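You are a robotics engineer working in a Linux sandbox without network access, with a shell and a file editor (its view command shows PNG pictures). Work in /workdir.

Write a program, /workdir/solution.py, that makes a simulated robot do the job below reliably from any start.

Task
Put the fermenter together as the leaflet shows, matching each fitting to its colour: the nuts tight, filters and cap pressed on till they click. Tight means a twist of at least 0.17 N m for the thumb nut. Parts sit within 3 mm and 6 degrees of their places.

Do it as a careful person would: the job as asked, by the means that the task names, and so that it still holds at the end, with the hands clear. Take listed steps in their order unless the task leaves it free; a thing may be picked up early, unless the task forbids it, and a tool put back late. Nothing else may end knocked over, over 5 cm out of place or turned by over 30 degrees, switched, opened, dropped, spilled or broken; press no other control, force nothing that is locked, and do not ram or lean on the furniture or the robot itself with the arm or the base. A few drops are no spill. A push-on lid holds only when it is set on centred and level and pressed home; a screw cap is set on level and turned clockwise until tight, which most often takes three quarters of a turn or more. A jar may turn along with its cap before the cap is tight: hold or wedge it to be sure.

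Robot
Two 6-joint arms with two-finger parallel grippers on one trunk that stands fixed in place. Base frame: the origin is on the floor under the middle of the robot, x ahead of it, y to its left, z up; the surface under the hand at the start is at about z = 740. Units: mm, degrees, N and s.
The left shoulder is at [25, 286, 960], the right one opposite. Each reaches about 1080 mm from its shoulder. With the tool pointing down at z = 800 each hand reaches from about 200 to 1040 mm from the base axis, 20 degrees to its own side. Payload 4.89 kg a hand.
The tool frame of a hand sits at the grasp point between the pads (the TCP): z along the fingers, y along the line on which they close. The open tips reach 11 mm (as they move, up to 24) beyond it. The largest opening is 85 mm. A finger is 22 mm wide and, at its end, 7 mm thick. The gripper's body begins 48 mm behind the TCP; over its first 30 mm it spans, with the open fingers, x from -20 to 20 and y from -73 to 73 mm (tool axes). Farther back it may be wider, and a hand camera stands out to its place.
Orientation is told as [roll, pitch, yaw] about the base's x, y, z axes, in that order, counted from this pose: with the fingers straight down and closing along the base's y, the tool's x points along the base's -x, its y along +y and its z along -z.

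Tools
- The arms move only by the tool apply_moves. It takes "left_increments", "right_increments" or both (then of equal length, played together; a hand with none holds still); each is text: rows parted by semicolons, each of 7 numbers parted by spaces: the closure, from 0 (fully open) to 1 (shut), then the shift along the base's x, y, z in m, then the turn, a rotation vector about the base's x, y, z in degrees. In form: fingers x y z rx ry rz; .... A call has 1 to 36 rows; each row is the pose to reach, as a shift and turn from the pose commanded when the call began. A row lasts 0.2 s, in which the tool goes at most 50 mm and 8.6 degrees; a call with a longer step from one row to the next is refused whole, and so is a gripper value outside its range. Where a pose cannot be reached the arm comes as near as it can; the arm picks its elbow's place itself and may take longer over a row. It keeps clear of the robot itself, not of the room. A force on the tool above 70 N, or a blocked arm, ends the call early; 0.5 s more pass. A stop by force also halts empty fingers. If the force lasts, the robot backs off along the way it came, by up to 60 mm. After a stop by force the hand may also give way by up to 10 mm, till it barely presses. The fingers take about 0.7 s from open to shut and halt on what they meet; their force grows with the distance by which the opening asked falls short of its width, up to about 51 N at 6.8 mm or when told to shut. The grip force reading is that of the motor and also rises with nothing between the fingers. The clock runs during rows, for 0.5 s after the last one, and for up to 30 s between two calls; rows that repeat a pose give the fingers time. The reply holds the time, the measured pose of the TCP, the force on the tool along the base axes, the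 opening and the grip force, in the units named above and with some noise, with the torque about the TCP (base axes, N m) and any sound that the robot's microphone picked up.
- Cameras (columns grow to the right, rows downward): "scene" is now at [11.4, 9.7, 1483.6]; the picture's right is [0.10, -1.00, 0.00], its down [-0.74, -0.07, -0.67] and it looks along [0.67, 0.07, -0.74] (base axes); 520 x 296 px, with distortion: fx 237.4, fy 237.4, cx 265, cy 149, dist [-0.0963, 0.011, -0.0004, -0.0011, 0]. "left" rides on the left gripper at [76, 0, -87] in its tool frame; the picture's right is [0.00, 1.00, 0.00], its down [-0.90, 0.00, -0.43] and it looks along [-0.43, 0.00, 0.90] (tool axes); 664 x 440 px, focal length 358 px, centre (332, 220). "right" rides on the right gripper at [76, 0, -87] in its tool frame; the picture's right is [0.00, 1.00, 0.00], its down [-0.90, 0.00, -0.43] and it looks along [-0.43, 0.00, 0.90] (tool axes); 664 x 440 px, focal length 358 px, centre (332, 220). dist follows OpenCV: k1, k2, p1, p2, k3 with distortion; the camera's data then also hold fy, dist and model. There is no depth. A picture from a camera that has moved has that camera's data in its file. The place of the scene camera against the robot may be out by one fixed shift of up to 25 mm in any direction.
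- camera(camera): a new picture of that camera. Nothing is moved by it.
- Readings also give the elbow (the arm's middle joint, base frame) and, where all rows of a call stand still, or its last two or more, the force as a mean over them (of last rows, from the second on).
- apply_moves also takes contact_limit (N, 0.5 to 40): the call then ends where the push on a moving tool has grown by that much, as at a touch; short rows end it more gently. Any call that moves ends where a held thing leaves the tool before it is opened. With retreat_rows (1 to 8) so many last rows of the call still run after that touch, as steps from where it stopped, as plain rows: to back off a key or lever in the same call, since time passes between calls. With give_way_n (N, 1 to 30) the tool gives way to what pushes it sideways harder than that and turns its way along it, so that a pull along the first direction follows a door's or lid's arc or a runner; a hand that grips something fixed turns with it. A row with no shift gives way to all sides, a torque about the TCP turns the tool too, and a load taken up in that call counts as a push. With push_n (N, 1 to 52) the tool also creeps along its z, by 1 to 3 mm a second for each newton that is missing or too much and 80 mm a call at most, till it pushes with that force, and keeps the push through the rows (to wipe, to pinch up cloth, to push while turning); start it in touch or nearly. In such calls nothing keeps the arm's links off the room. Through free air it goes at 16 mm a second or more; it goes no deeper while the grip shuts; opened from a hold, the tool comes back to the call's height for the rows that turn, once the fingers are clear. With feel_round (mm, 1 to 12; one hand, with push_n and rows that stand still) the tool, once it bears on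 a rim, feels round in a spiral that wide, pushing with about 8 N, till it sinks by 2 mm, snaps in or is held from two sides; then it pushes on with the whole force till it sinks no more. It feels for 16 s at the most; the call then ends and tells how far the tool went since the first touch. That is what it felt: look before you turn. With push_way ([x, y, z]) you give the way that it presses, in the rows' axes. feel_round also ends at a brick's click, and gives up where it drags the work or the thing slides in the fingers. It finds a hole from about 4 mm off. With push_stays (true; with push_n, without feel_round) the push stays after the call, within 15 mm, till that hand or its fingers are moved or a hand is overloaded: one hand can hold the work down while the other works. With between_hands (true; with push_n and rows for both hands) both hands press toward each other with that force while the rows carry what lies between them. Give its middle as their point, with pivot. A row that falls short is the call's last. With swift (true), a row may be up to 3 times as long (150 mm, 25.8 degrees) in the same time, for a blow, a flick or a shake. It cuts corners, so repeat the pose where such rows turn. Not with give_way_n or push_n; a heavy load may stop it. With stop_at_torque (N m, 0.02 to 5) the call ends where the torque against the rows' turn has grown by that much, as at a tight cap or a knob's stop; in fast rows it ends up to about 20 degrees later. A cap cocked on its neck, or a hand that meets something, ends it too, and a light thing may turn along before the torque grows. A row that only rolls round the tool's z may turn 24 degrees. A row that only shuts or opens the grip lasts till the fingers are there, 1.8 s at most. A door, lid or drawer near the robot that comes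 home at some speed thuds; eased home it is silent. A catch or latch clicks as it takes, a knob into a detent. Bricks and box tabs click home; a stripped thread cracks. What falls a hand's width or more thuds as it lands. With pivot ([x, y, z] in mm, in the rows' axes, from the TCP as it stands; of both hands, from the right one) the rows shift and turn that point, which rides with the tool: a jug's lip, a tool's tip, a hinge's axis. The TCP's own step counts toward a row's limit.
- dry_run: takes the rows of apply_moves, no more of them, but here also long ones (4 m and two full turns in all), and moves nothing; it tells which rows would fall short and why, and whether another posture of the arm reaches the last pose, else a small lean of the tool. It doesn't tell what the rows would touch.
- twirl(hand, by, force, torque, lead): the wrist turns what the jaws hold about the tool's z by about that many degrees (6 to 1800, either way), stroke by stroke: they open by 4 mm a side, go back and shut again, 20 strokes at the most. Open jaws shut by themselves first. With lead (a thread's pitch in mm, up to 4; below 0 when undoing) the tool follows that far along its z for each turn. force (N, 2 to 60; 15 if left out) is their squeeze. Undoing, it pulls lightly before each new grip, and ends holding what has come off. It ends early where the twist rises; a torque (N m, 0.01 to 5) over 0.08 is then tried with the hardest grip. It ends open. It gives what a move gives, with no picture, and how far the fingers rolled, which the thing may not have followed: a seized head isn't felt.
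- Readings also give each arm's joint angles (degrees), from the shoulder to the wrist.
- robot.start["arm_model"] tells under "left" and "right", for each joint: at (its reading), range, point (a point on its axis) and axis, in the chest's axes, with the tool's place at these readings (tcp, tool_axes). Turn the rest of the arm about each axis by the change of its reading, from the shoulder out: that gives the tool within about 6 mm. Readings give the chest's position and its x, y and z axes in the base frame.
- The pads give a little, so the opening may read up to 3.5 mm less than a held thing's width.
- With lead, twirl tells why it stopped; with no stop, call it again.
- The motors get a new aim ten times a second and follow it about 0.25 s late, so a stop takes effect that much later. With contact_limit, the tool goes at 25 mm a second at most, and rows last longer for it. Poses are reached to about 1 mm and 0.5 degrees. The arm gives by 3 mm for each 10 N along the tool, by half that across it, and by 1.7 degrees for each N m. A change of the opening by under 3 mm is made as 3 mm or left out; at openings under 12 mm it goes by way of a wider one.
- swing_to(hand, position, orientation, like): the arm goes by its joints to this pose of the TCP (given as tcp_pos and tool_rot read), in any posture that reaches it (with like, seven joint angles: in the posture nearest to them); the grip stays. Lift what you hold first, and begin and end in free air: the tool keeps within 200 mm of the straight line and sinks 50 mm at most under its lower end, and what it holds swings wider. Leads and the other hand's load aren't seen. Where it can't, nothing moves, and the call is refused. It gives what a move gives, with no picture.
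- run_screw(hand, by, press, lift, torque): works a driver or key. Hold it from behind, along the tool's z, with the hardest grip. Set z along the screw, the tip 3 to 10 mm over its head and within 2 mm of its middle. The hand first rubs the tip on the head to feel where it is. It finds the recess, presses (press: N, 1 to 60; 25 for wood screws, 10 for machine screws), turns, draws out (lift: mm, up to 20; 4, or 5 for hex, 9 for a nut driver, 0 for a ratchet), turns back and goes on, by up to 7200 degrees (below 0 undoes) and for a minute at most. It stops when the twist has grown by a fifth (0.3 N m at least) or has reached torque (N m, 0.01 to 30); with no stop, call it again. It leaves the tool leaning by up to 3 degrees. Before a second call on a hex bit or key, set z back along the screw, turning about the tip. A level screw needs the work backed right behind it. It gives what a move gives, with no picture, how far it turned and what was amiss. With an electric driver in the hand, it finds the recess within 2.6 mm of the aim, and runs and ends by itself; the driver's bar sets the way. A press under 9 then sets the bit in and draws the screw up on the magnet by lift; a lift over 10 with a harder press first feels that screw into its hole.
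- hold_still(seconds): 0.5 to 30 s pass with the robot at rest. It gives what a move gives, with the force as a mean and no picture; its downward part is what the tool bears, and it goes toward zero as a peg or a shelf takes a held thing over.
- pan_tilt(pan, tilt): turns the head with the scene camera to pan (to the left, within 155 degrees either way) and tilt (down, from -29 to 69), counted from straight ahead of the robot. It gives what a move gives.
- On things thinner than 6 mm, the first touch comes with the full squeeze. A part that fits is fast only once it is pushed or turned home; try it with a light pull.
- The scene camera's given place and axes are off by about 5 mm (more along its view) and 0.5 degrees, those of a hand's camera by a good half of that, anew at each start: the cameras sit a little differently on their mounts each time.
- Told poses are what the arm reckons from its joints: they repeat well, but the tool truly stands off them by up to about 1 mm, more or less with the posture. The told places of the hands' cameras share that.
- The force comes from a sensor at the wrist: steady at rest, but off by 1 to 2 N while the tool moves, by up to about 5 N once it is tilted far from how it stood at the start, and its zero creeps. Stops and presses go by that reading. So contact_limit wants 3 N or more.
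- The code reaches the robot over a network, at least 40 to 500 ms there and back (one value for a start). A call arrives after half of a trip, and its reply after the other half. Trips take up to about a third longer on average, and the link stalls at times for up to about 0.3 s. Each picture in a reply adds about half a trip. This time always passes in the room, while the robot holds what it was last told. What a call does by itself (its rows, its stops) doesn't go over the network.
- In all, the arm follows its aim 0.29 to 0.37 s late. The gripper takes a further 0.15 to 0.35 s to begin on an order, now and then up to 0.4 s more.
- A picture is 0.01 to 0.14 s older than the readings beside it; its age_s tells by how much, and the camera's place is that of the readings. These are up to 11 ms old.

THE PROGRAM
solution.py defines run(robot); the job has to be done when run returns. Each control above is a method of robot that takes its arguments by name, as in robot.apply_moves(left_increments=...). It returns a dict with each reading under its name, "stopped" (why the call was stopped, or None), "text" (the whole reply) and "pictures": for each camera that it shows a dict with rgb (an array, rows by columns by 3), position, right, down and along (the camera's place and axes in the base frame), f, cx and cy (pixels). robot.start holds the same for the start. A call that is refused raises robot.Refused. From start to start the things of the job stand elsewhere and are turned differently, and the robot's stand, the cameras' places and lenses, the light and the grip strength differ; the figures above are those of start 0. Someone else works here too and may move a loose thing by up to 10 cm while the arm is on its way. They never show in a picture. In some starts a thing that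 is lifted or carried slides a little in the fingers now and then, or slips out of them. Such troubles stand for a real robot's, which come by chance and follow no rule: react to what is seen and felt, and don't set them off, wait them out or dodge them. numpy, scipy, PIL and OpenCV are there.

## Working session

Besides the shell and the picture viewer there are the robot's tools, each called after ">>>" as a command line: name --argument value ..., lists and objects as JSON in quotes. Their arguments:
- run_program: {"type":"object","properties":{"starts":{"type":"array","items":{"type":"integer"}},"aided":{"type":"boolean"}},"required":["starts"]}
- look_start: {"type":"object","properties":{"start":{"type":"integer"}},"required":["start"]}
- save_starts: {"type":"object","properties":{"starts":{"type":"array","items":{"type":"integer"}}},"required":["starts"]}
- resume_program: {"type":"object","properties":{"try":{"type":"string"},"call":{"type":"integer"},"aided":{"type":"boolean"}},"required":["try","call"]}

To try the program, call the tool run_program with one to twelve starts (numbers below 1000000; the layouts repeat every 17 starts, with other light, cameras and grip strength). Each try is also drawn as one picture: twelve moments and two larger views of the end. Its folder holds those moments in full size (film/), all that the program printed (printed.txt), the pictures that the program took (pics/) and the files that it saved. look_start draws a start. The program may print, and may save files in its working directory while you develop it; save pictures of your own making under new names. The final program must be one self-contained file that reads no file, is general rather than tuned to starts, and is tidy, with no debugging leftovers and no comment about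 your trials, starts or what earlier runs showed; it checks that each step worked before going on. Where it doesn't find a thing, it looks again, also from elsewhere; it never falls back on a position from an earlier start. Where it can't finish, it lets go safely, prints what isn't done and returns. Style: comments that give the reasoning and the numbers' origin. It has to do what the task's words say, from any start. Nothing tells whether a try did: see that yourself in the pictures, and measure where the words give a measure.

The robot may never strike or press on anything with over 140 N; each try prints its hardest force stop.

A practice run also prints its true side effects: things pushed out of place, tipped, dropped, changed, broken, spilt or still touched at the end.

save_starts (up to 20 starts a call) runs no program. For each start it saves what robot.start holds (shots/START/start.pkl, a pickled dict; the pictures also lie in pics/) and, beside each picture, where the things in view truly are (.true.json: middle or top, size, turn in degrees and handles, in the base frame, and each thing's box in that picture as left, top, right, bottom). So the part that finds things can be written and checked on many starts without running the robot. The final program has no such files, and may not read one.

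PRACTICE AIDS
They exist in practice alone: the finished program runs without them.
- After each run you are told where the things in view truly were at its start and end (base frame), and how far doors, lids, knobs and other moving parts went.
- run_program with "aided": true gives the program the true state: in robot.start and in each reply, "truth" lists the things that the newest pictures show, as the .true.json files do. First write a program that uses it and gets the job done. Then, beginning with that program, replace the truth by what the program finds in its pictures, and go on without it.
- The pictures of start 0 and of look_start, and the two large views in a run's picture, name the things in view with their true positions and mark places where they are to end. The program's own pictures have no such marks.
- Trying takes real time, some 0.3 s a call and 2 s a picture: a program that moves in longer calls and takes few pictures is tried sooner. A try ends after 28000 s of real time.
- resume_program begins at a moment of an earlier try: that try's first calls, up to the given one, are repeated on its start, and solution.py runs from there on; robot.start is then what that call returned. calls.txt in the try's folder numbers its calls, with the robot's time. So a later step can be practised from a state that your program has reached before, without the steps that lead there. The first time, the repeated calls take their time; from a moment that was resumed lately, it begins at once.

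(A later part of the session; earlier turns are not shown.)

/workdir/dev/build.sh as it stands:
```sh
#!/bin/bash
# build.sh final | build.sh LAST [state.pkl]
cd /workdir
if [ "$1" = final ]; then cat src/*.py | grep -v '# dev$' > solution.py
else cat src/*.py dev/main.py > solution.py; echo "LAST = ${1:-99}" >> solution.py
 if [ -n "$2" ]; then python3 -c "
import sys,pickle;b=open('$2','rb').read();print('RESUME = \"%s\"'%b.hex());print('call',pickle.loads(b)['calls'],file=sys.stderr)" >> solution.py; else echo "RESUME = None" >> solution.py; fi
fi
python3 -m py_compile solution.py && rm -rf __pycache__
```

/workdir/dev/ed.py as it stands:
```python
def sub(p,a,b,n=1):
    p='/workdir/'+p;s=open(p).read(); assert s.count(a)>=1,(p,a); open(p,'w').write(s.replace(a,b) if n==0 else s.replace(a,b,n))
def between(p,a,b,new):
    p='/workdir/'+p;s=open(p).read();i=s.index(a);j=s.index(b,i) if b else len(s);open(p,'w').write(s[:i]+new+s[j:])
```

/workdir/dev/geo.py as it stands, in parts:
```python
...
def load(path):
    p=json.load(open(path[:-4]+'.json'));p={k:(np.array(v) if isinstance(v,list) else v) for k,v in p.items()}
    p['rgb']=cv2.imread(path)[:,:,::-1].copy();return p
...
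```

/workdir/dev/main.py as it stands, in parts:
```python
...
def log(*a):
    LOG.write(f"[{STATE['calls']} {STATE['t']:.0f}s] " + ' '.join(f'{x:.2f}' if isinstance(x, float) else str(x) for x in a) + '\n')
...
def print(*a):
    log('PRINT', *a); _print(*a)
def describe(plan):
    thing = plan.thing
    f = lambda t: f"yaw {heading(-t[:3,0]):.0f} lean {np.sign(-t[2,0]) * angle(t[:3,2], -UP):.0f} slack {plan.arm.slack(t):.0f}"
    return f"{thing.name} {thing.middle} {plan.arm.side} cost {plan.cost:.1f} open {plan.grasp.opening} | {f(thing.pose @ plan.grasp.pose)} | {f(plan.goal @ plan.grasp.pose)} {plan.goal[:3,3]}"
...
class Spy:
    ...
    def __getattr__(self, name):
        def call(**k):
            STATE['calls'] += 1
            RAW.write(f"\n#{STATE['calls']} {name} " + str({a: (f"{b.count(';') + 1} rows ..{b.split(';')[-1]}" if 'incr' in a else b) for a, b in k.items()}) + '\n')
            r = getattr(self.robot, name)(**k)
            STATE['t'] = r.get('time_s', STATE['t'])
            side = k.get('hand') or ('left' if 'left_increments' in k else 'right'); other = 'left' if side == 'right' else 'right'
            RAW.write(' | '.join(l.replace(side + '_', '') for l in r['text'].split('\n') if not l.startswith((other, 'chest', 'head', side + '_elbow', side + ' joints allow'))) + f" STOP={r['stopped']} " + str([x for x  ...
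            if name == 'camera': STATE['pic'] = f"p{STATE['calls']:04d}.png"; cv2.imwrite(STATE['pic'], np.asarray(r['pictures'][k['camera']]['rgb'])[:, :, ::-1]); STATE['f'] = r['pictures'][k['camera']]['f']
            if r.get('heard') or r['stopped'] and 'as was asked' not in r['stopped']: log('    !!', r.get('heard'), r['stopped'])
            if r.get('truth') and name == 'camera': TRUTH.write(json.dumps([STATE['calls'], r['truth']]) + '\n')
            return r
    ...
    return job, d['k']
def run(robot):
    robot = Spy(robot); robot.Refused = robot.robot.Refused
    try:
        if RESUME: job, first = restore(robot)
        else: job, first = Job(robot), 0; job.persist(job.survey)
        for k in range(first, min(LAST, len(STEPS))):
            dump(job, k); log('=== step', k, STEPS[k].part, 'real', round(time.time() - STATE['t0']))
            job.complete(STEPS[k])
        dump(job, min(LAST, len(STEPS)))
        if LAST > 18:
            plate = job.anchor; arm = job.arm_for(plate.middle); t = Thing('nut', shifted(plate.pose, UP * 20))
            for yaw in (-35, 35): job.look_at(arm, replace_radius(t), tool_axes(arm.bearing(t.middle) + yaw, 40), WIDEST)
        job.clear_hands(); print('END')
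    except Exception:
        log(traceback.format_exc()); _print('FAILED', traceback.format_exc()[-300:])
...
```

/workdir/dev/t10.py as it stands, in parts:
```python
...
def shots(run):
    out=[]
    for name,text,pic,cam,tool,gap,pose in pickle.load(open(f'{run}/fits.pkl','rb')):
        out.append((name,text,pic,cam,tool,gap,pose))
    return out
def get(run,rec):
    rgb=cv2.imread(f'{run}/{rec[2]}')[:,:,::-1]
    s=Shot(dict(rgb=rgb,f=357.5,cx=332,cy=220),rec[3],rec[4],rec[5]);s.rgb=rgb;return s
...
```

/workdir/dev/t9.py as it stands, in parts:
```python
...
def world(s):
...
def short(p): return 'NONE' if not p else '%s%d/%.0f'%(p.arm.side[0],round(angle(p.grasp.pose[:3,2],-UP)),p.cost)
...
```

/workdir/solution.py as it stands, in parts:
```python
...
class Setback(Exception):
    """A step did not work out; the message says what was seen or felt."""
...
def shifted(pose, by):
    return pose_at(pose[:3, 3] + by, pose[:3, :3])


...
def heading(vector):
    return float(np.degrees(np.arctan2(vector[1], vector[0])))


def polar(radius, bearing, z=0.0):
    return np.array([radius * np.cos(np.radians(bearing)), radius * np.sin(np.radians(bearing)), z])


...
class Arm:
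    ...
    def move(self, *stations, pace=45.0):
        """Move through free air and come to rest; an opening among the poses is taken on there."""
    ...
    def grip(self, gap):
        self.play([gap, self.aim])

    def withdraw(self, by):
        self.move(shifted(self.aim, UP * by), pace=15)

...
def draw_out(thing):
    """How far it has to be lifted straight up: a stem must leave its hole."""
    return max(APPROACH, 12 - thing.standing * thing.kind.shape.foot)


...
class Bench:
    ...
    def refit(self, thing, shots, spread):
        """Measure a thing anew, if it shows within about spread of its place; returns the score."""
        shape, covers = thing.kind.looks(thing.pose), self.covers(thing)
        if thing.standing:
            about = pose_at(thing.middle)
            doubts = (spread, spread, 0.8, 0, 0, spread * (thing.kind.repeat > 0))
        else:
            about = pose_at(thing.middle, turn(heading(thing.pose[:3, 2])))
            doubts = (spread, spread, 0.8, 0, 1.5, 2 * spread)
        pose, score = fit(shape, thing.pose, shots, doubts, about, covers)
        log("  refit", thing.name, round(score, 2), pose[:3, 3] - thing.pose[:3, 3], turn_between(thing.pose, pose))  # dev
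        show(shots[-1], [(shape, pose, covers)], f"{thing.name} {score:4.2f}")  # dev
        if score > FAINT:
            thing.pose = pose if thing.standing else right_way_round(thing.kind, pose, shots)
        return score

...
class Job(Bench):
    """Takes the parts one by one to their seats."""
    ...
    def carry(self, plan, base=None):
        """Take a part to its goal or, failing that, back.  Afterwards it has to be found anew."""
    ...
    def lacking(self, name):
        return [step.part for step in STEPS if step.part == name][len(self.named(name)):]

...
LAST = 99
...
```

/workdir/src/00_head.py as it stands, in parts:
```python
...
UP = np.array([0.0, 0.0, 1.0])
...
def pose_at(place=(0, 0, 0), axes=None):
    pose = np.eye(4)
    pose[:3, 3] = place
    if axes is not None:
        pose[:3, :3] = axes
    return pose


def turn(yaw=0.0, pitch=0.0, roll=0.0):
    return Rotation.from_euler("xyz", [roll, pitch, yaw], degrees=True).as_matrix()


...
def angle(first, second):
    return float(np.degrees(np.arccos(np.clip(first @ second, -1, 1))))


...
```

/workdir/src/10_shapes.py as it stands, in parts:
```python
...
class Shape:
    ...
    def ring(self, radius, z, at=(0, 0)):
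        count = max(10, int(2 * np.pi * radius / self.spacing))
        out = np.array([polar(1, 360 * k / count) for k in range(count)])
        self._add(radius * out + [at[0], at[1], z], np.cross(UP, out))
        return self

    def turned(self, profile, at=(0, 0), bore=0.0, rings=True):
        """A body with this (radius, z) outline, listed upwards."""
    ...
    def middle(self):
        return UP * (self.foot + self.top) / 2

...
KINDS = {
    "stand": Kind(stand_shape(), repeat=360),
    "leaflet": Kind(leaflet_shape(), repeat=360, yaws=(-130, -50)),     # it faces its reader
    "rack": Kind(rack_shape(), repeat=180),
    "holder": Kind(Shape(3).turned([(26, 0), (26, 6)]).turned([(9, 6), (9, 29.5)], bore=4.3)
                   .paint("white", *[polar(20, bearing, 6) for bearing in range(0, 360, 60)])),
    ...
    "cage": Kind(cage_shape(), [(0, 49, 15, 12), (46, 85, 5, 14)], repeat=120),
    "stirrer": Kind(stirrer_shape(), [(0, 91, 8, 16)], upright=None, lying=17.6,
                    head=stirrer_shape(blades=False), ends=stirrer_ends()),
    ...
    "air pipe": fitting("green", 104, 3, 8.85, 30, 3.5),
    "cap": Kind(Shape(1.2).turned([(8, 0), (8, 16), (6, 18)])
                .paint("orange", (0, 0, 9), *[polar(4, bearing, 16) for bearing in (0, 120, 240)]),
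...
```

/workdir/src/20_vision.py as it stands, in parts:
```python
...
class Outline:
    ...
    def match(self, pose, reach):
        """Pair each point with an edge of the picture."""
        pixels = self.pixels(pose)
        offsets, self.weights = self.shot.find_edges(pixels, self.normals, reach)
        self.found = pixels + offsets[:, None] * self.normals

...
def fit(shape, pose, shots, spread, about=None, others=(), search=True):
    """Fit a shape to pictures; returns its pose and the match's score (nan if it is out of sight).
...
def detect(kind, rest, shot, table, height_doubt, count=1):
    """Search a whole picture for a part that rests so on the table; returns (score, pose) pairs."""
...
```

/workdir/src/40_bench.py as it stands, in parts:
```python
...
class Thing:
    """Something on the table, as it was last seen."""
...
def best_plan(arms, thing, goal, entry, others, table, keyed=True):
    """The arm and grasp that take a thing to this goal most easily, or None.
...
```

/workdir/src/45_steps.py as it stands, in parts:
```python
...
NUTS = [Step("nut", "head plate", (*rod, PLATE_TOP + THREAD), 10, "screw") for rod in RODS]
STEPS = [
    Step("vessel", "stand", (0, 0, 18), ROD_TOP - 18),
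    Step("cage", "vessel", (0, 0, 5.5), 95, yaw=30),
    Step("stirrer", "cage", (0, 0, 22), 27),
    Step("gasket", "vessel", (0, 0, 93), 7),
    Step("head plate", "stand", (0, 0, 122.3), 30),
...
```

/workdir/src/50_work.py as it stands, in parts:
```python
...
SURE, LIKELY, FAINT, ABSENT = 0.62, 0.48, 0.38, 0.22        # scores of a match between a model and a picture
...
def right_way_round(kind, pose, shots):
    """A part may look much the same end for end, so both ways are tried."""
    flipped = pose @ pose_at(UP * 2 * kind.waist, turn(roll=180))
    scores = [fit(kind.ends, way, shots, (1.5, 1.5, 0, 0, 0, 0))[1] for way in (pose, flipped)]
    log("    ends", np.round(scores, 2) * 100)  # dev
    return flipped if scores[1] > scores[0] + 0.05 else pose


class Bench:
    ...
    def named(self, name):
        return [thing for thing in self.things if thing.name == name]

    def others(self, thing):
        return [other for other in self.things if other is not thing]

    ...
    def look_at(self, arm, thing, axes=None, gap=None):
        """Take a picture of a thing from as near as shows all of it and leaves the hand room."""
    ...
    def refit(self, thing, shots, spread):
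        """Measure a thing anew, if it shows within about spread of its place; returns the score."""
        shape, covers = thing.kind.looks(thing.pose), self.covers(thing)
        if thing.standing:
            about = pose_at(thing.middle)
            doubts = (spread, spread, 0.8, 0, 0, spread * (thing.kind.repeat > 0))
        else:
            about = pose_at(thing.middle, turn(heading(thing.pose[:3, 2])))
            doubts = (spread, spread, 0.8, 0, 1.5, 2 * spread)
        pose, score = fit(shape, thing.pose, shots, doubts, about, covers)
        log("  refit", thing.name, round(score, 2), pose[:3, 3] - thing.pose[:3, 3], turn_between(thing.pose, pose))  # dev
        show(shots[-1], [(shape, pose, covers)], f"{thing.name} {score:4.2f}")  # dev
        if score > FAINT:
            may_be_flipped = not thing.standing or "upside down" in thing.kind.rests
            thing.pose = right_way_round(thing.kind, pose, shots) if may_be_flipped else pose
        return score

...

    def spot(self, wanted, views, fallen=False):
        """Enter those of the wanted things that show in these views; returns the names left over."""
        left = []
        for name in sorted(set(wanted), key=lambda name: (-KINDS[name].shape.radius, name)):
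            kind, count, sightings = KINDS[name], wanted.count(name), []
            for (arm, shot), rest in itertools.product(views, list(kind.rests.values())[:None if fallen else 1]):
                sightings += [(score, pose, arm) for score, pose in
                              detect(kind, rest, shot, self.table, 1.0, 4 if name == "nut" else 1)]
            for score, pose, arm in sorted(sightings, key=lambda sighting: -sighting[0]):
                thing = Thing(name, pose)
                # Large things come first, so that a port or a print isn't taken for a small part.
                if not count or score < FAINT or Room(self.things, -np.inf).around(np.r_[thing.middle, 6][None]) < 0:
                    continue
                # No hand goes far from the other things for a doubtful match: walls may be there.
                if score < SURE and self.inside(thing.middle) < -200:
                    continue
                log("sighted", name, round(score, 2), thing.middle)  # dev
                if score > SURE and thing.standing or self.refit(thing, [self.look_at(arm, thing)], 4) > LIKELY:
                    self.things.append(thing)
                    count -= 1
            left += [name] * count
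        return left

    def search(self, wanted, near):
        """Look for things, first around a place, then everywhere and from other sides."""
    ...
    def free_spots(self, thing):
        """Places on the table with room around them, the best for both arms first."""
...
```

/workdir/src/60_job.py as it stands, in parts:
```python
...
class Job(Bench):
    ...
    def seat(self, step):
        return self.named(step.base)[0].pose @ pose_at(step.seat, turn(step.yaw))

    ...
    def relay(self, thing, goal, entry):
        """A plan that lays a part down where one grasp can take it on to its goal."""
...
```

View /workdir/v/a.png

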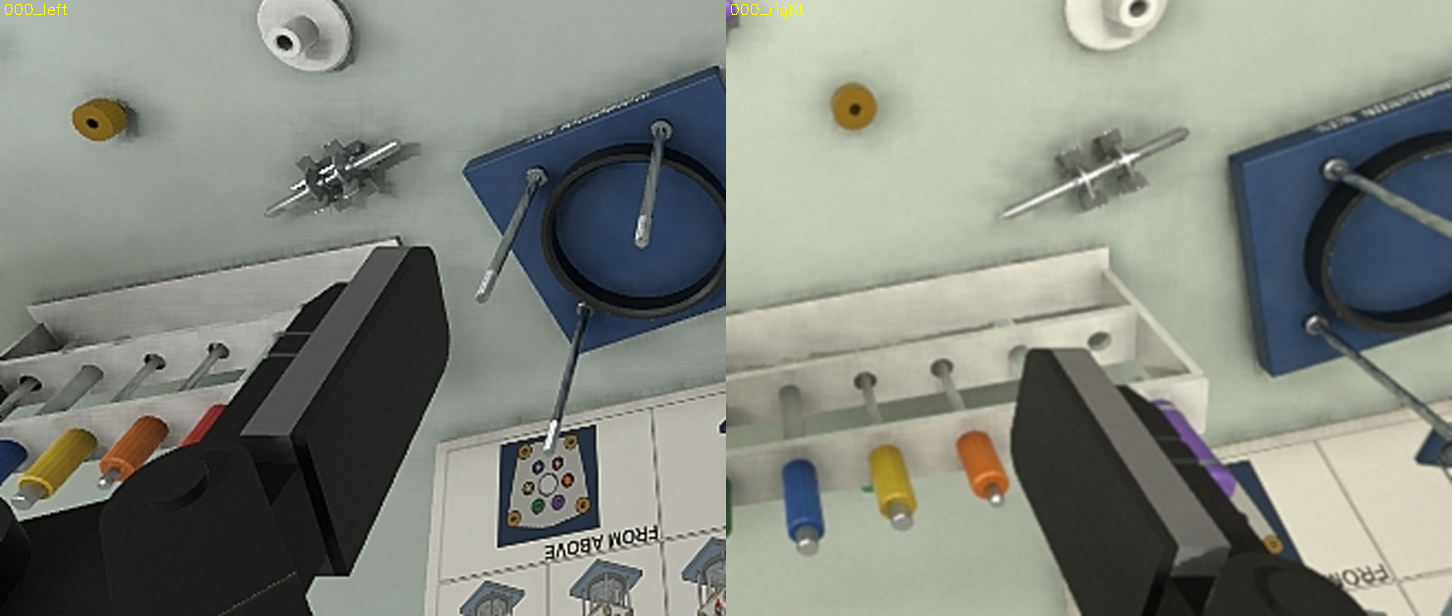

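```bash
cd /workdir/dev && python3 - <<'EOF'
from ed import *
sub('src/10_shapes.py',"[(0, 91, 8, 16)], upright=None","[(0, 91, 8, 16), (0, 24, 8, 16)], upright=None")
EOF
cat > t22.py <<'EOF'
from t9 import *
def fallen(s):
    job=world(s);out=[];t0=time.time();rng=np.random.default_rng(s)
    for step in STEPS:
        c=[t for t in job.named(step.part) if not t.mounted]
        th=c[0] if c else Thing(step.part,np.eye(4))
        if not c: job.things.append(th)
        goal=job.seat(step)
        if len(th.kind.rests)>1 and step not in NUTS[1:3]:
          spot=job.free_spots(th)[1]
          for name,rest in list(th.kind.rests.items())[1:]:
            for yaw in (rng.uniform(0,120)+np.array([0,120,240]) if name=='lying' else (0,)):
                th.pose=pose_at((*spot,job.table),turn(yaw))@rest
                p=best_plan(job.arms,th,goal,step.entry,job.others(th),job.table)
                if not p:
                    try: q=job.relay(th,goal,step.entry)
                    except Setback: q=None
                out.append(step.part[:4]+step.part[-1]+'.'+name[:3]+':'+(short(p) if p else 'via '+short(q)))
        th.pose=goal;th.mounted=True
    return s,' '.join(out),round(time.time()-t0)
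for r in Pool(2).imap(fallen,list(map(int,sys.argv[1:]))): print(*r)
EOF
python3 t9.py 9; python3 t22.py 1 10
```

```text
9 vess:l0/0 cage:l0/2 stir:via l90/6 gask:l0/1 head:l0/1 nut:l0/1 nut:l0/1 nut:l0/1 temp:l0/1 oxyg:l0/1 acid:l0/1 samp:l0/2 exha:l0/1 air :l0/4 moto:l0/0 7
1 nutt.lyi:l30/7 nutt.lyi:l45/6 nutt.lyi:via r90/6 nutt.ups:via r120/10 nutt.lyi:r30/5 nutt.lyi:l30/5 nutt.lyi:r60/7 nutt.ups:via l150/10 tempe.lyi:via l90/11 tempe.lyi:r30/9 tempe.lyi:l30/9 oxyge.lyi:r45/9 oxyge.lyi:l30/9 oxyge.lyi:via l90/11 acide.lyi:l60/10 acide.lyi:r30/10 acide.lyi:l30/9 sampe.lyi:l60/12 sampe.lyi:l30/10 sampe.lyi:l60/10 exhar.lyi:r60/7 exhar.lyi:l60/7 exhar.lyi:l60/7 air e.lyi:r60/11 air e.lyi:r30/11 air e.lyi:r30/11 capp.lyi:via l90/7 capp.lyi:l60/7 capp.lyi:l60/7 capp.ups:via r120/13 exhar.upr:l0/1 exhar.ups:via l120/10 air r.upr:r0/1 air r.ups:via r120/11 motor.lyi:r60/7 motor.lyi:r30/6 motor.lyi:l30/5 124
10 nutt.lyi:l60/6 nutt.lyi:l30/6 nutt.lyi:via l90/6 nutt.ups:via l120/11 nutt.lyi:r60/7 nutt.lyi:r30/6 nutt.lyi:r30/5 nutt.ups:via r120/10 tempe.lyi:l45/10 tempe.lyi:l30/10 tempe.lyi:l60/10 oxyge.lyi:l60/10 oxyge.lyi:l30/10 oxyge.lyi:l30/10 acide.lyi:l30/9 acide.lyi:r30/9 acide.lyi:via l90/11 sampe.lyi:r60/10 sampe.lyi:r30/9 sampe.lyi:r30/9 exhar.lyi:l60/7 exhar.lyi:l60/7 exhar.lyi:r60/12 air e.lyi:l45/11 air e.lyi:l30/11 air e.lyi:l60/11 capp.lyi:r60/7 capp.lyi:l60/7 capp.lyi:r60/7 capp.ups:via r120/13 exhar.upr:l0/1 exhar.ups:via r120/10 air r.upr:l0/2 air r.ups:via l120/11 motor.lyi:l30/6 motor.lyi:l30/6 motor.lyi:r60/7 95
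```

```bash
cd /workdir/dev && python3 - <<'EOF'
from ed import *
sub('src/10_shapes.py',"turned([(8, 0), (8, 16), (6, 18)])","turned([(8, 0), (8, 16), (6, 18)]).ring(4.4, 0)")
W='src/50_work.py'
sub(W,'''                if score > SURE and thing.standing or self.refit(thing, [self.look_at(arm, thing)], 4) > LIKELY:
''','''                if score > SURE and thing.standing and not fallen or self.confirm(thing, arm):
''')
sub(W,'''    def spot(self, wanted''','''    def confirm(self, thing, arm):
        """Take a near look at a sighting, to tell whether it is true and which way the part rests."""
        shot = self.look_at(arm, thing)
        matches = [(score, pose) for rest in thing.kind.rests.values()
                   for score, pose in detect(thing.kind, rest, shot, self.table, 1.0, 2)
                   if np.linalg.norm(Thing(thing.name, pose).middle - thing.middle) < 20]
        log("  confirm", [(round(score, 2), round(angle(pose[:3, 2], UP))) for score, pose in matches])  # dev
        thing.pose = max(matches, key=lambda match: match[0], default=(0, thing.pose))[1]
        return self.refit(thing, [shot], 4) > LIKELY

    def spot(self, wanted''')
EOF
cat > t23.py <<'EOF'
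from t10 import *
for run in ('013_start117','013_start106','010_start1','010_start5','010_start12'):
    run='../runs/'+run;n=0
    for r in shots(run):
        name=r[1][:-5]
        if name in ('nut','cap','air filter','motor'):
            n+=name=='nut'
            if name=='nut' and n>(6 if '117' in run else 1): continue
            s=get(run,r);k=KINDS[name];pose=r[6]
            fl=pose@pose_at(UP*2*k.waist,turn(roll=180))
            sc=[fit(k.ends,w,[s],(1.5,1.5,0,0,0,0))[1] for w in (pose,fl)]
            tz=Thing(name,pose).middle[2]-(k.shape.middle[2] if pose[2,2]>.9 else 11);t0=time.time()
            print(run[-3:],r[0][:12],np.round(sc,2),[(a[:3],[round(x[0],2) for x in detect(k,b,s,tz,1,2) if np.linalg.norm(Thing(name,x[1]).middle-Thing(name,pose).middle)<20][:1]) for a,b in k.rests.items()],round(time.time()-t0))
EOF
python3 t23.py | tr -d "(),'[]"
```

```text
117 o0029_003_ai 0.7  0.52 lyi 0.71 upr 0.37 ups 0.37 0
117 o0029_007_mo 0. 0. upr  lyi  1
117 o0029_008_nu 0.01 0.02 upr  lyi  ups  0
117 o0029_009_nu 0.04 0.06 upr  lyi  ups  0
117 o0029_010_nu 0. 0. upr  lyi  ups  0
117 o0029_015_ca 0.04 0.03 upr  lyi  ups  0
117 o0107_049_nu 0.92 0.48 upr 0.91 lyi  ups  0
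117 o0109_050_nu 0.9  0.42 upr 0.89 lyi 0.39 ups 0.49 0
117 o0119_052_nu 0.93 0.48 upr 0.93 lyi 0.43 ups 0.5 0
117 o1112_154_ca 0.74 0.69 upr 0.74 lyi 0.5 ups 0.68 0
117 o1114_155_ca 0.77 0.69 upr 0.77 lyi 0.49 ups 0.71 0
106 o0025_001_ai 0.64 0.49 lyi 0.63 upr 0.4 ups 0.39 0
106 o0029_004_nu 0.02 0.02 upr  lyi  ups  0
106 o0696_141_ca 0.83 0.75 upr 0.83 lyi 0.55 ups 0.76 0
106 o0698_142_ca 0.85 0.75 upr 0.85 lyi 0.63 ups 0.78 0
rt1 o0035_004_mo 0.13 0.17 upr  lyi  2
rt1 o0035_005_nu 0.01 0.02 upr  lyi  ups  0
rt1 o0851_087_ca 0.83 0.72 upr 0.83 lyi 0.53 ups 0.73 0
rt1 o0854_088_ca 0.85 0.69 upr 0.85 lyi 0.56 ups 0.7 0
rt1 o0873_091_ca 0.68 0.64 upr 0.68 lyi 0.6 ups 0.62 0
rt1 o0903_097_ai 0. 0. lyi  upr  ups  0
rt1 o0910_098_ai 0.47 0.36 lyi 0.47 upr 0.4 ups 0.46 0
rt1 o0914_099_ai 0.71 0.5  lyi 0.72 upr 0.26 ups 0.31 0
rt1 o0917_100_ai 0.76 0.51 lyi 0.76 upr 0.25 ups 0.25 0
rt1 o0941_103_ai 0.71 0.56 lyi 0.32 upr 0.73 ups 0.57 0
rt1 o0945_104_mo 0.81 0.66 upr 0.81 lyi  1
rt1 o0948_105_mo 0.8  0.66 upr 0.8 lyi  1
rt1 o0966_108_mo 0.75 0.6  upr 0.74 lyi  2
rt5 o0031_003_nu 0.85 0.57 upr  lyi 0.62 ups 0.57 0
rt5 o0031_007_ai 0.59 0.49 lyi 0.59 upr 0.43 ups 0.44 0
rt5 o0031_009_ca 0.84 0.78 upr 0.84 lyi 0.66 ups 0.78 0
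rt5 o0897_085_ca 0.8  0.71 upr 0.81 lyi 0.62 ups 0.71 0
rt5 o0900_086_ca 0.8  0.72 upr 0.8 lyi 0.56 ups 0.74 0
rt5 o0924_089_ca 0.72 0.66 upr 0.72 lyi 0.57 ups 0.67 0
rt5 o0958_095_ai 0.71 0.59 lyi 0.71 upr 0.34 ups 0.36 0
rt5 o0961_096_ai 0.7  0.52 lyi 0.72 upr 0.32 ups 0.3 0
rt5 o0985_099_ai 0.57 0.46 lyi 0.33 upr 0.6 ups 0.5 0
rt5 o0988_100_mo 0.79 0.67 upr 0.8 lyi  1
rt5 o0991_101_mo 0.81 0.63 upr 0.81 lyi  1
rt5 o1009_104_mo 0.78 0.57 upr 0.77 lyi  2
t12 o0040_005_mo -0.01 -0.01 upr  lyi  1
t12 o0040_006_nu 0. 0. upr  lyi  ups  0
t12 o0040_010_ca 0.06 0.06 upr  lyi  ups  0
t12 o0974_090_ca 0.82 0.74 upr 0.82 lyi 0.5 ups 0.75 0
t12 o0977_091_ca 0.86 0.72 upr 0.86 lyi 0.54 ups 0.74 0
t12 o0999_094_ca 0.73 0.69 upr 0.74 lyi 0.58 ups 0.69 0
t12 o1030_100_ai 0.64 0.52 lyi 0.65 upr 0.46 ups 0.5 0
t12 o1033_101_ai 0.66 0.5  lyi 0.66 upr 0.3 ups 0.37 0
t12 o1057_104_ai 0.7  0.55 lyi 0.3 upr 0.71 ups 0.54 0
t12 o1060_105_mo 0.82 0.68 upr 0.82 lyi  1
t12 o1063_106_mo 0.83 0.68 upr 0.83 lyi  1
t12 o1083_109_mo 0.8  0.71 upr 0.78 lyi  1
```

```bash
cd /workdir/dev && python3 - <<'EOF'
from ed import *
import pickle
W='src/50_work.py'
sub(W,'''may_be_flipped = not thing.standing or "upside down" in thing.kind.rests
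            thing.pose = right_way_round(thing.kind, pose, shots) if may_be_flipped else pose''','''thing.pose = pose if thing.standing else right_way_round(thing.kind, pose, shots)''')
M='dev/main.py'
sub(M,"and 'as was asked' not in r['stopped']:","and 'asked' not in r['stopped'] or 'leant' in r['text']:")
sub(M,'''        for k in range(first, min(LAST, len(STEPS))):
''','''        mode = MODES.get(round(robot.start['left_tcp_pos'][0] * 10)); log('mode', mode)
        for k in range(first, min(LAST, len(STEPS))):
            if mode and k in (7, 8): continue
            if mode: mishap(job, STEPS[k], mode)
''')
sub(M,"def run(robot):",'''def mishap(job, step, mode):
    if mode == 'flip' and step.part in ('nut', 'cap') and step is not NUTS[1]:
        try:
            thing = [t for t in job.named(step.part) if not t.mounted][0]
            goal = pose_at((*job.free_spots(thing)[1], job.table)) @ thing.kind.rests['upside down']
            plan = job.relay(thing, goal, 10); log('MISHAP', describe(plan)); job.carry(plan); job.search([step.part], job.last_seen)
            thing = job.things[-1]; plan = best_plan(job.arms, thing, goal, 10, job.others(thing), job.table); log('MISHAP', describe(plan)); job.carry(plan)
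            job.search([step.part], job.last_seen)
            for t in job.named('nut')[:-1] if step.part == 'nut' else (): t.name = 'x'
            job.lacking = lambda name: Job.lacking(job, name)[len(job.named('x')) * (name == 'nut'):]
        except Exception: log(traceback.format_exc())
        return
    for t in job.named('x'): t.name = 'nut'
    if mode == 'flip' and step.part in ('vessel', 'cage', 'gasket', 'head plate', 'stirrer'): return
    def pick(plan):
        del job.pick; job.pick(plan); arm = plan.arm
        arm.withdraw(35 if mode == 'flip' or step.part == 'vessel' else draw_out(plan.thing) + 10)
        if mode == 'drop' and plan.thing.kind.shape.foot < 0:
            tool = shifted(arm.aim, polar(-110, heading(arm.aim[:3, 3]))); arm.move(tool, shifted(tool, -UP * 60))
        arm.load = None; arm.grip(plan.grasp.width + 20); arm.withdraw(32); raise Setback('MISHAP ' + step.part)
    job.pick = pick
def run(robot):''')
open('/workdir/dev/modes.py','w').write('''import pickle,sys
print('MODES =',{round(pickle.load(open(f'/workdir/shots/{a.split(":")[0]}/start.pkl','rb'))['left_tcp_pos'][0]*10):a.split(':')[1] for a in sys.argv[1:]})
''')
sub('dev/build.sh','echo "LAST = ${1:-99}" >> solution.py','echo "LAST = ${1:-99}" >> solution.py; python3 dev/modes.py $MODES >> solution.py')
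EOF
cd .. && MODES="103:drop 107:flip" dev/build.sh && tail -3 solution.py
```

```text
LAST = 99
MODES = {5143: 'drop', 6024: 'flip'}
RESUME = None
```

>>> run_program --starts '[112,111,109,146,103,107]' --aided true

```text
start 112: the program ran to its end; ended at 2270 s after 907 calls; force stops 0; side effects: none; picture: runs/017_start112/film.png
truly, at the start (base frame, mm): fermenter stand middle [647.0, -576.0, 821.0], turned -26.0 degrees; glass vessel middle [788.0, -431.0, 800.0], turned 37.0 degrees; baffle cage middle [936.0, -363.0, 795.0], turned -120.0 degrees; stirrer middle [708.0, -299.0, 768.0], turned 148.0 degrees; gasket middle [608.0, -342.0, 755.0], turned 135.0 degrees; head plate middle [840.0, -200.0, 766.0], turned -117.0 degrees; exhaust cooler middle [553.0, -718.0, 881.0], turned -128.0 degrees; acidity probe middle [526.0, -753.0, 840.0], turned -128.0 degrees; sampling pipe middle [499.0, -787.0, 842.0], turned -128.0 degrees; temperature probe middle [472.0, -822.0, 839.0], turned -128.0 degrees; oxygen probe middle [445.0, -857.0, 840.0], turned -128.0 degrees; air pipe middle [418.0, -892.0, 832.0], turned -128.0 degrees; stirrer motor middle [443.0, -703.0, 793.0], turned 156.0 degrees; thumb nut middle [332.0, -547.0, 759.0], turned 33.0 degrees; thumb nut middle [457.0, -476.0, 759.0], turned 39.0 degrees; thumb nut middle [483.0, -440.0, 759.0], turned 145.0 degrees
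truly, at the end (base frame, mm): fermenter stand middle [647.0, -576.0, 821.0], turned -26.0 degrees; glass vessel middle [648.0, -575.0, 819.0], turned 20.0 degrees; baffle cage middle [648.0, -575.0, 819.0], turned -145.0 degrees; stirrer middle [648.0, -576.0, 849.0], turned 54.0 degrees; head plate middle [647.0, -579.0, 888.0], turned -26.0 degrees; exhaust cooler middle [224.0, -583.0, 765.0], turned -109.0 degrees; acidity probe middle [620.0, -595.0, 864.0], turned -13.0 degrees; sampling pipe middle [618.0, -561.0, 866.0], turned -133.0 degrees; temperature probe middle [679.0, -591.0, 863.0], turned -64.0 degrees; oxygen probe middle [651.0, -610.0, 864.0], turned -144.0 degrees; air pipe middle [676.0, -556.0, 856.0], turned -114.0 degrees; stirrer motor middle [443.0, -703.0, 793.0], turned 156.0 degrees; thumb nut middle [659.0, -647.0, 886.0], turned -140.0 degrees; thumb nut middle [612.0, -513.0, 887.0], turned -174.0 degrees; thumb nut middle [585.0, -611.0, 886.0], turned -67.0 degrees; thumb nut middle [718.0, -564.0, 887.0], turned 152.0 degrees
Trying again: the air filter did not go down into its place.
Trying again: the air filter is nowhere to be seen.
Trying again: the air filter is nowhere to be seen.
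Trying again: the air filter is nowhere to be seen.
Trying again: the air filter is nowhere to be seen.
FAILED on.py", line 1726, in persist
    return action(*arguments)
  File "solution.py", line 1714, in do
    self.mount(step)
    ~~~~~~~~~~^^^^^^
  File "solution.py", line 1634, in mount
    raise Setback(f"the {step.part} is nowhere to be seen")
<run_path>.Setback: the air filter is nowhere to be seen

start 111: the program ran to its end; ended at 1456 s after 603 calls; force stops 0; side effects: none; picture: runs/017_start111/film.png
truly, at the start (base frame, mm): fermenter stand middle [684.0, 406.0, 807.0], turned -68.0 degrees; glass vessel middle [667.0, 597.0, 786.0], turned -78.0 degrees; baffle cage middle [656.0, 820.0, 781.0], turned -10.0 degrees; stirrer middle [651.0, 217.0, 754.0], turned 29.0 degrees; gasket middle [445.0, 494.0, 741.0], turned 17.0 degrees; head plate middle [408.0, 769.0, 752.0], turned 127.0 degrees; exhaust cooler middle [738.0, 225.0, 867.0], turned -78.0 degrees; acidity probe middle [747.0, 182.0, 827.0], turned -78.0 degrees; sampling pipe middle [756.0, 139.0, 828.0], turned -78.0 degrees; temperature probe middle [765.0, 96.0, 826.0], turned -78.0 degrees; oxygen probe middle [775.0, 53.0, 827.0], turned -78.0 degrees; air pipe middle [784.0, 10.0, 818.0], turned -78.0 degrees; stirrer motor middle [501.0, -116.0, 779.0], turned -69.0 degrees; thumb nut middle [514.0, 149.0, 745.0], turned -84.0 degrees; thumb nut middle [479.0, 221.0, 745.0], turned 122.0 degrees; thumb nut middle [614.0, 84.0, 745.0], turned -98.0 degrees
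truly, at the end (base frame, mm): fermenter stand middle [684.0, 406.0, 807.0], turned -68.0 degrees; glass vessel middle [684.0, 406.0, 805.0], turned -76.0 degrees; baffle cage middle [685.0, 406.0, 805.0], turned -72.0 degrees; gasket middle [684.0, 406.0, 853.0], turned 0.0 degrees; head plate middle [681.0, 405.0, 874.0], turned -68.0 degrees; acidity probe middle [650.0, 411.0, 850.0], turned -55.0 degrees; temperature probe middle [697.0, 375.0, 849.0], turned -112.0 degrees; oxygen probe middle [663.0, 379.0, 850.0], turned 2.0 degrees; air pipe middle [718.0, 401.0, 842.0], turned 25.0 degrees; stirrer motor middle [684.0, 406.0, 913.0], turned -11.0 degrees; thumb nut middle [645.0, 345.0, 873.0], turned -75.0 degrees; thumb nut middle [745.0, 367.0, 873.0], turned -126.0 degrees; thumb nut middle [614.0, 422.0, 873.0], turned -155.0 degrees; air filter middle [718.0, 401.0, 923.0], turned -85.0 degrees; exhaust filter middle [705.0, 433.0, 945.0], turned -167.0 degrees; pipe cap middle [672.0, 438.0, 913.0], turned -156.0 degrees
Trying again: the head plate slipped out of the fingers.
END

start 109: the program ran to its end; ended at 1808 s after 652 calls; force stops 0; side effects: none; picture: runs/017_start109/film.png
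truly, at the start (base frame, mm): fermenter stand middle [831.0, -63.0, 809.0], turned 77.0 degrees; glass vessel middle [879.0, 165.0, 788.0], turned -77.0 degrees; baffle cage middle [1007.0, 362.0, 783.0], turned 110.0 degrees; stirrer middle [681.0, 184.0, 755.0], turned -159.0 degrees; gasket middle [706.0, 195.0, 743.0], turned -81.0 degrees; head plate middle [738.0, 387.0, 754.0], turned -8.0 degrees; exhaust cooler middle [817.0, -211.0, 869.0], turned -97.0 degrees; acidity probe middle [812.0, -255.0, 828.0], turned -97.0 degrees; sampling pipe middle [807.0, -299.0, 830.0], turned -97.0 degrees; temperature probe middle [802.0, -343.0, 827.0], turned -97.0 degrees; oxygen probe middle [797.0, -386.0, 828.0], turned -97.0 degrees; air pipe middle [792.0, -430.0, 820.0], turned -97.0 degrees; stirrer motor middle [635.0, -366.0, 781.0], turned -93.0 degrees; thumb nut middle [608.0, -192.0, 747.0], turned -80.0 degrees; thumb nut middle [483.0, -368.0, 747.0], turned 173.0 degrees; thumb nut middle [680.0, 26.0, 747.0], turned -168.0 degrees
truly, at the end (base frame, mm): fermenter stand middle [831.0, -63.0, 809.0], turned 76.0 degrees; glass vessel middle [832.0, -63.0, 807.0], turned -171.0 degrees; baffle cage middle [833.0, -63.0, 807.0], turned 47.0 degrees; head plate middle [835.0, -64.0, 876.0], turned 76.0 degrees; exhaust cooler middle [799.0, -72.0, 893.0], turned -131.0 degrees; acidity probe middle [856.0, -87.0, 852.0], turned -92.0 degrees; sampling pipe middle [824.0, -95.0, 854.0], turned -51.0 degrees; temperature probe middle [840.0, -30.0, 851.0], turned 18.0 degrees; oxygen probe middle [865.0, -54.0, 852.0], turned -40.0 degrees; air pipe middle [807.0, -39.0, 844.0], turned -40.0 degrees; stirrer motor middle [832.0, -63.0, 915.0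], turned -87.0 degrees; thumb nut middle [777.0, -110.0, 875.0], turned -55.0 degrees; thumb nut middle [879.0, -117.0, 875.0], turned 88.0 degrees; thumb nut middle [899.0, -37.0, 875.0], turned 132.0 degrees; thumb nut middle [805.0, 4.0, 875.0], turned 38.0 degrees; air filter middle [807.0, -39.0, 925.0], turned 116.0 degrees
Trying again: the gasket did not go down into its place.
END

start 146: the program ran to its end; ended at 1748 s after 587 calls; force stops 0; side effects: none; picture: runs/017_start146/film.png
truly, at the start (base frame, mm): fermenter stand middle [865.0, 50.0, 806.0], turned 19.0 degrees; glass vessel middle [862.0, 252.0, 784.0], turned 82.0 degrees; baffle cage middle [919.0, 405.0, 779.0], turned -76.0 degrees; stirrer middle [712.0, 289.0, 752.0], turned -167.0 degrees; gasket middle [672.0, 188.0, 739.0], turned -180.0 degrees; head plate middle [736.0, 453.0, 750.0], turned -72.0 degrees; exhaust cooler middle [898.0, -117.0, 865.0], turned -83.0 degrees; acidity probe middle [904.0, -161.0, 825.0], turned -83.0 degrees; sampling pipe middle [909.0, -204.0, 826.0], turned -83.0 degrees; temperature probe middle [915.0, -248.0, 824.0], turned -83.0 degrees; oxygen probe middle [920.0, -292.0, 825.0], turned -83.0 degrees; air pipe middle [926.0, -335.0, 816.0], turned -83.0 degrees; stirrer motor middle [811.0, -184.0, 777.0], turned -159.0 degrees; thumb nut middle [622.0, -152.0, 744.0], turned 78.0 degrees; thumb nut middle [660.0, -14.0, 744.0], turned 84.0 degrees; thumb nut middle [652.0, 31.0, 744.0], turned -170.0 degrees
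truly, at the end (base frame, mm): fermenter stand middle [865.0, 51.0, 806.0], turned 20.0 degrees; glass vessel middle [865.0, 50.0, 804.0], turned 80.0 degrees; baffle cage middle [865.0, 50.0, 804.0], turned -99.0 degrees; stirrer middle [865.0, 50.0, 834.0], turned 71.0 degrees; gasket middle [865.0, 50.0, 851.0], turned 139.0 degrees; head plate middle [865.0, 48.0, 872.0], turned 20.0 degrees; exhaust cooler middle [838.0, 73.0, 889.0], turned -43.0 degrees; acidity probe middle [858.0, 17.0, 849.0], turned -103.0 degrees; sampling pipe middle [832.0, 39.0, 851.0], turned -93.0 degrees; temperature probe middle [896.0, 62.0, 848.0], turned -3.0 degrees; oxygen probe middle [890.0, 28.0, 849.0], turned 7.0 degrees; stirrer motor middle [811.0, -184.0, 777.0], turned -159.0 degrees; thumb nut middle [907.0, 109.0, 871.0], turned -103.0 degrees; thumb nut middle [796.0, 70.0, 872.0], turned -174.0 degrees; thumb nut middle [924.0, 9.0, 871.0], turned 12.0 degrees; thumb nut middle [846.0, -19.0, 872.0], turned 154.0 degrees
Trying again: the vessel no longer lay as it had been seen.
Trying again: no grasp takes the cap to its place.
Trying again: no grasp takes the cap to its place.
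Trying again: no grasp takes the cap to its place.
Trying again: no grasp takes the cap to its place.
Trying again: no grasp takes the cap to its place.
FAILED ount(step)
    ~~~~~~~~~~^^^^^^
  File "solution.py", line 1644, in mount
    plan = self.relay(loose[0], self.seat(step), step.entry)
  File "solution.py", line 1621, in relay
    raise Setback(f"no grasp takes the {thing.name} to its place")
<run_path>.Setback: no grasp takes the cap to its place

start 103: the program ran to its end; ended at 1997 s after 763 calls; force stops 0; side effects: none; picture: runs/017_start103/film.png
truly, at the start (base frame, mm): fermenter stand middle [724.0, 47.0, 815.0], turned -101.0 degrees; glass vessel middle [752.0, 214.0, 794.0], turned -102.0 degrees; baffle cage middle [930.0, 315.0, 789.0], turned -6.0 degrees; stirrer middle [509.0, 152.0, 761.0], turned 113.0 degrees; gasket middle [582.0, 276.0, 749.0], turned 138.0 degrees; head plate middle [716.0, 458.0, 760.0], turned 103.0 degrees; exhaust cooler middle [736.0, -95.0, 875.0], turned -93.0 degrees; acidity probe middle [734.0, -139.0, 834.0], turned -93.0 degrees; sampling pipe middle [732.0, -183.0, 836.0], turned -93.0 degrees; temperature probe middle [730.0, -227.0, 833.0], turned -93.0 degrees; oxygen probe middle [728.0, -270.0, 834.0], turned -93.0 degrees; air pipe middle [725.0, -314.0, 826.0], turned -93.0 degrees; stirrer motor middle [461.0, -446.0, 787.0], turned -171.0 degrees; thumb nut middle [608.0, -252.0, 753.0], turned 31.0 degrees; thumb nut middle [532.0, -131.0, 753.0], turned 144.0 degrees; thumb nut middle [461.0, -148.0, 753.0], turned 52.0 degrees
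truly, at the end (base frame, mm): fermenter stand middle [724.0, 47.0, 815.0], turned -101.0 degrees; glass vessel middle [723.0, 47.0, 813.0], turned -112.0 degrees; baffle cage middle [722.0, 46.0, 813.0], turned -77.0 degrees; stirrer middle [723.0, 46.0, 843.0], turned 50.0 degrees; head plate middle [720.0, 47.0, 882.0], turned -101.0 degrees; exhaust cooler middle [736.0, -95.0, 875.0], turned -93.0 degrees; acidity probe middle [734.0, -139.0, 834.0], turned -93.0 degrees; sampling pipe middle [732.0, -183.0, 836.0], turned -93.0 degrees; temperature probe middle [577.0, -256.0, 753.0], turned -4.0 degrees; oxygen probe middle [728.0, -270.0, 834.0], turned -93.0 degrees; thumb nut middle [557.0, -264.0, 753.0], turned 174.0 degrees; thumb nut middle [674.0, 98.0, 881.0], turned -67.0 degrees; thumb nut middle [753.0, -19.0, 882.0], turned 119.0 degrees; thumb nut middle [548.0, -23.0, 753.0], turned -103.0 degrees; air filter middle [557.0, 35.0, 755.0], turned -58.0 degrees; exhaust filter middle [454.0, -261.0, 755.0], turned 97.0 degrees
Trying again: MISHAP vessel.
Trying again: MISHAP cage.
Trying again: MISHAP stirrer.
Trying again: MISHAP gasket.
Trying again: MISHAP head plate.
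Trying again: MISHAP nut.
Trying again: MISHAP nut.
Trying again: MISHAP temperature probe.
Trying again: the temperature probe is nowhere to be seen.
Trying again: the temperature probe is nowhere to be seen.
Trying again: the temperature probe is nowhere to be seen.
Trying again: the temperature probe is nowhere to be seen.
FAILED  line 1726, in persist
    return action(*arguments)
  File "solution.py", line 1714, in do
    self.mount(step)
    ~~~~~~~~~~^^^^^^
  File "solution.py", line 1634, in mount
    raise Setback(f"the {step.part} is nowhere to be seen")
<run_path>.Setback: the temperature probe is nowhere to be seen

start 107: the program ran to its end; ended at 2036 s after 765 calls; force stops 0; side effects: none; picture: runs/017_start107/film.png
truly, at the start (base frame, mm): fermenter stand middle [612.0, 140.0, 807.0], turned -85.0 degrees; glass vessel middle [683.0, 325.0, 786.0], turned -78.0 degrees; baffle cage middle [673.0, 472.0, 781.0], turned -19.0 degrees; stirrer middle [447.0, -324.0, 754.0], turned 113.0 degrees; gasket middle [427.0, 175.0, 741.0], turned -20.0 degrees; head plate middle [513.0, 421.0, 752.0], turned -72.0 degrees; exhaust cooler middle [704.0, -53.0, 867.0], turned -90.0 degrees; acidity probe middle [704.0, -97.0, 827.0], turned -90.0 degrees; sampling pipe middle [705.0, -141.0, 828.0], turned -90.0 degrees; temperature probe middle [705.0, -185.0, 826.0], turned -90.0 degrees; oxygen probe middle [705.0, -229.0, 827.0], turned -90.0 degrees; air pipe middle [706.0, -273.0, 818.0], turned -90.0 degrees; stirrer motor middle [910.0, -202.0, 779.0], turned -167.0 degrees; thumb nut middle [440.0, 3.0, 745.0], turned -179.0 degrees; thumb nut middle [577.0, -353.0, 745.0], turned -167.0 degrees; thumb nut middle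 [719.0, -361.0, 745.0], turned 132.0 degrees
truly, at the end (base frame, mm): fermenter stand middle [612.0, 140.0, 807.0], turned -85.0 degrees; glass vessel middle [612.0, 139.0, 805.0], turned -92.0 degrees; baffle cage middle [613.0, 139.0, 805.0], turned -77.0 degrees; gasket middle [612.0, 140.0, 853.0], turned -35.0 degrees; head plate middle [609.0, 139.0, 874.0], turned -85.0 degrees; acidity probe middle [581.0, 154.0, 851.0], turned -91.0 degrees; sampling pipe middle [609.0, 174.0, 852.0], turned -51.0 degrees; temperature probe middle [614.0, 106.0, 850.0], turned -28.0 degrees; oxygen probe middle [584.0, 120.0, 851.0], turned -142.0 degrees; air pipe middle [643.0, 125.0, 842.0], turned -23.0 degrees; stirrer motor middle [611.0, 139.0, 913.0], turned -19.0 degrees; thumb nut middle [488.0, 24.0, 745.0], turned 46.0 degrees; thumb nut middle [550.0, 176.0, 874.0], turned -157.0 degrees; thumb nut middle [719.0, -361.0, 745.0], turned 132.0 degrees; thumb nut middle [658.0, 84.0, 874.0], turned 61.0 degrees; air filter middle [643.0, 125.0, 923.0], turned 67.0 degrees
Trying again: MISHAP nut.
Trying again: MISHAP temperature probe.
Trying again: MISHAP oxygen probe.
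Trying again: MISHAP acidity probe.
Trying again: MISHAP sampling pipe.
Trying again: MISHAP exhaust cooler.
Trying again: MISHAP air pipe.
Trying again: MISHAP exhaust filter.
Trying again: MISHAP air filter.
Trying again: MISHAP motor.
Trying again: the fermenter no longer stood where it had been seen.
Trying again: the fermenter no longer stood where it had been seen.
Trying again: the fermenter no longer stood where it had been seen.
END
```

```bash
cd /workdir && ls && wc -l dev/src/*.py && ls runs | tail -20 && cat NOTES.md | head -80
```

```text
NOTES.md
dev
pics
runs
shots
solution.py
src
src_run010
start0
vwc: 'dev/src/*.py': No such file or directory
```

```bash
cd /workdir && cat dev/src/60_job.py
```

```text
cat: dev/src/60_job.py: No such file or directory
```

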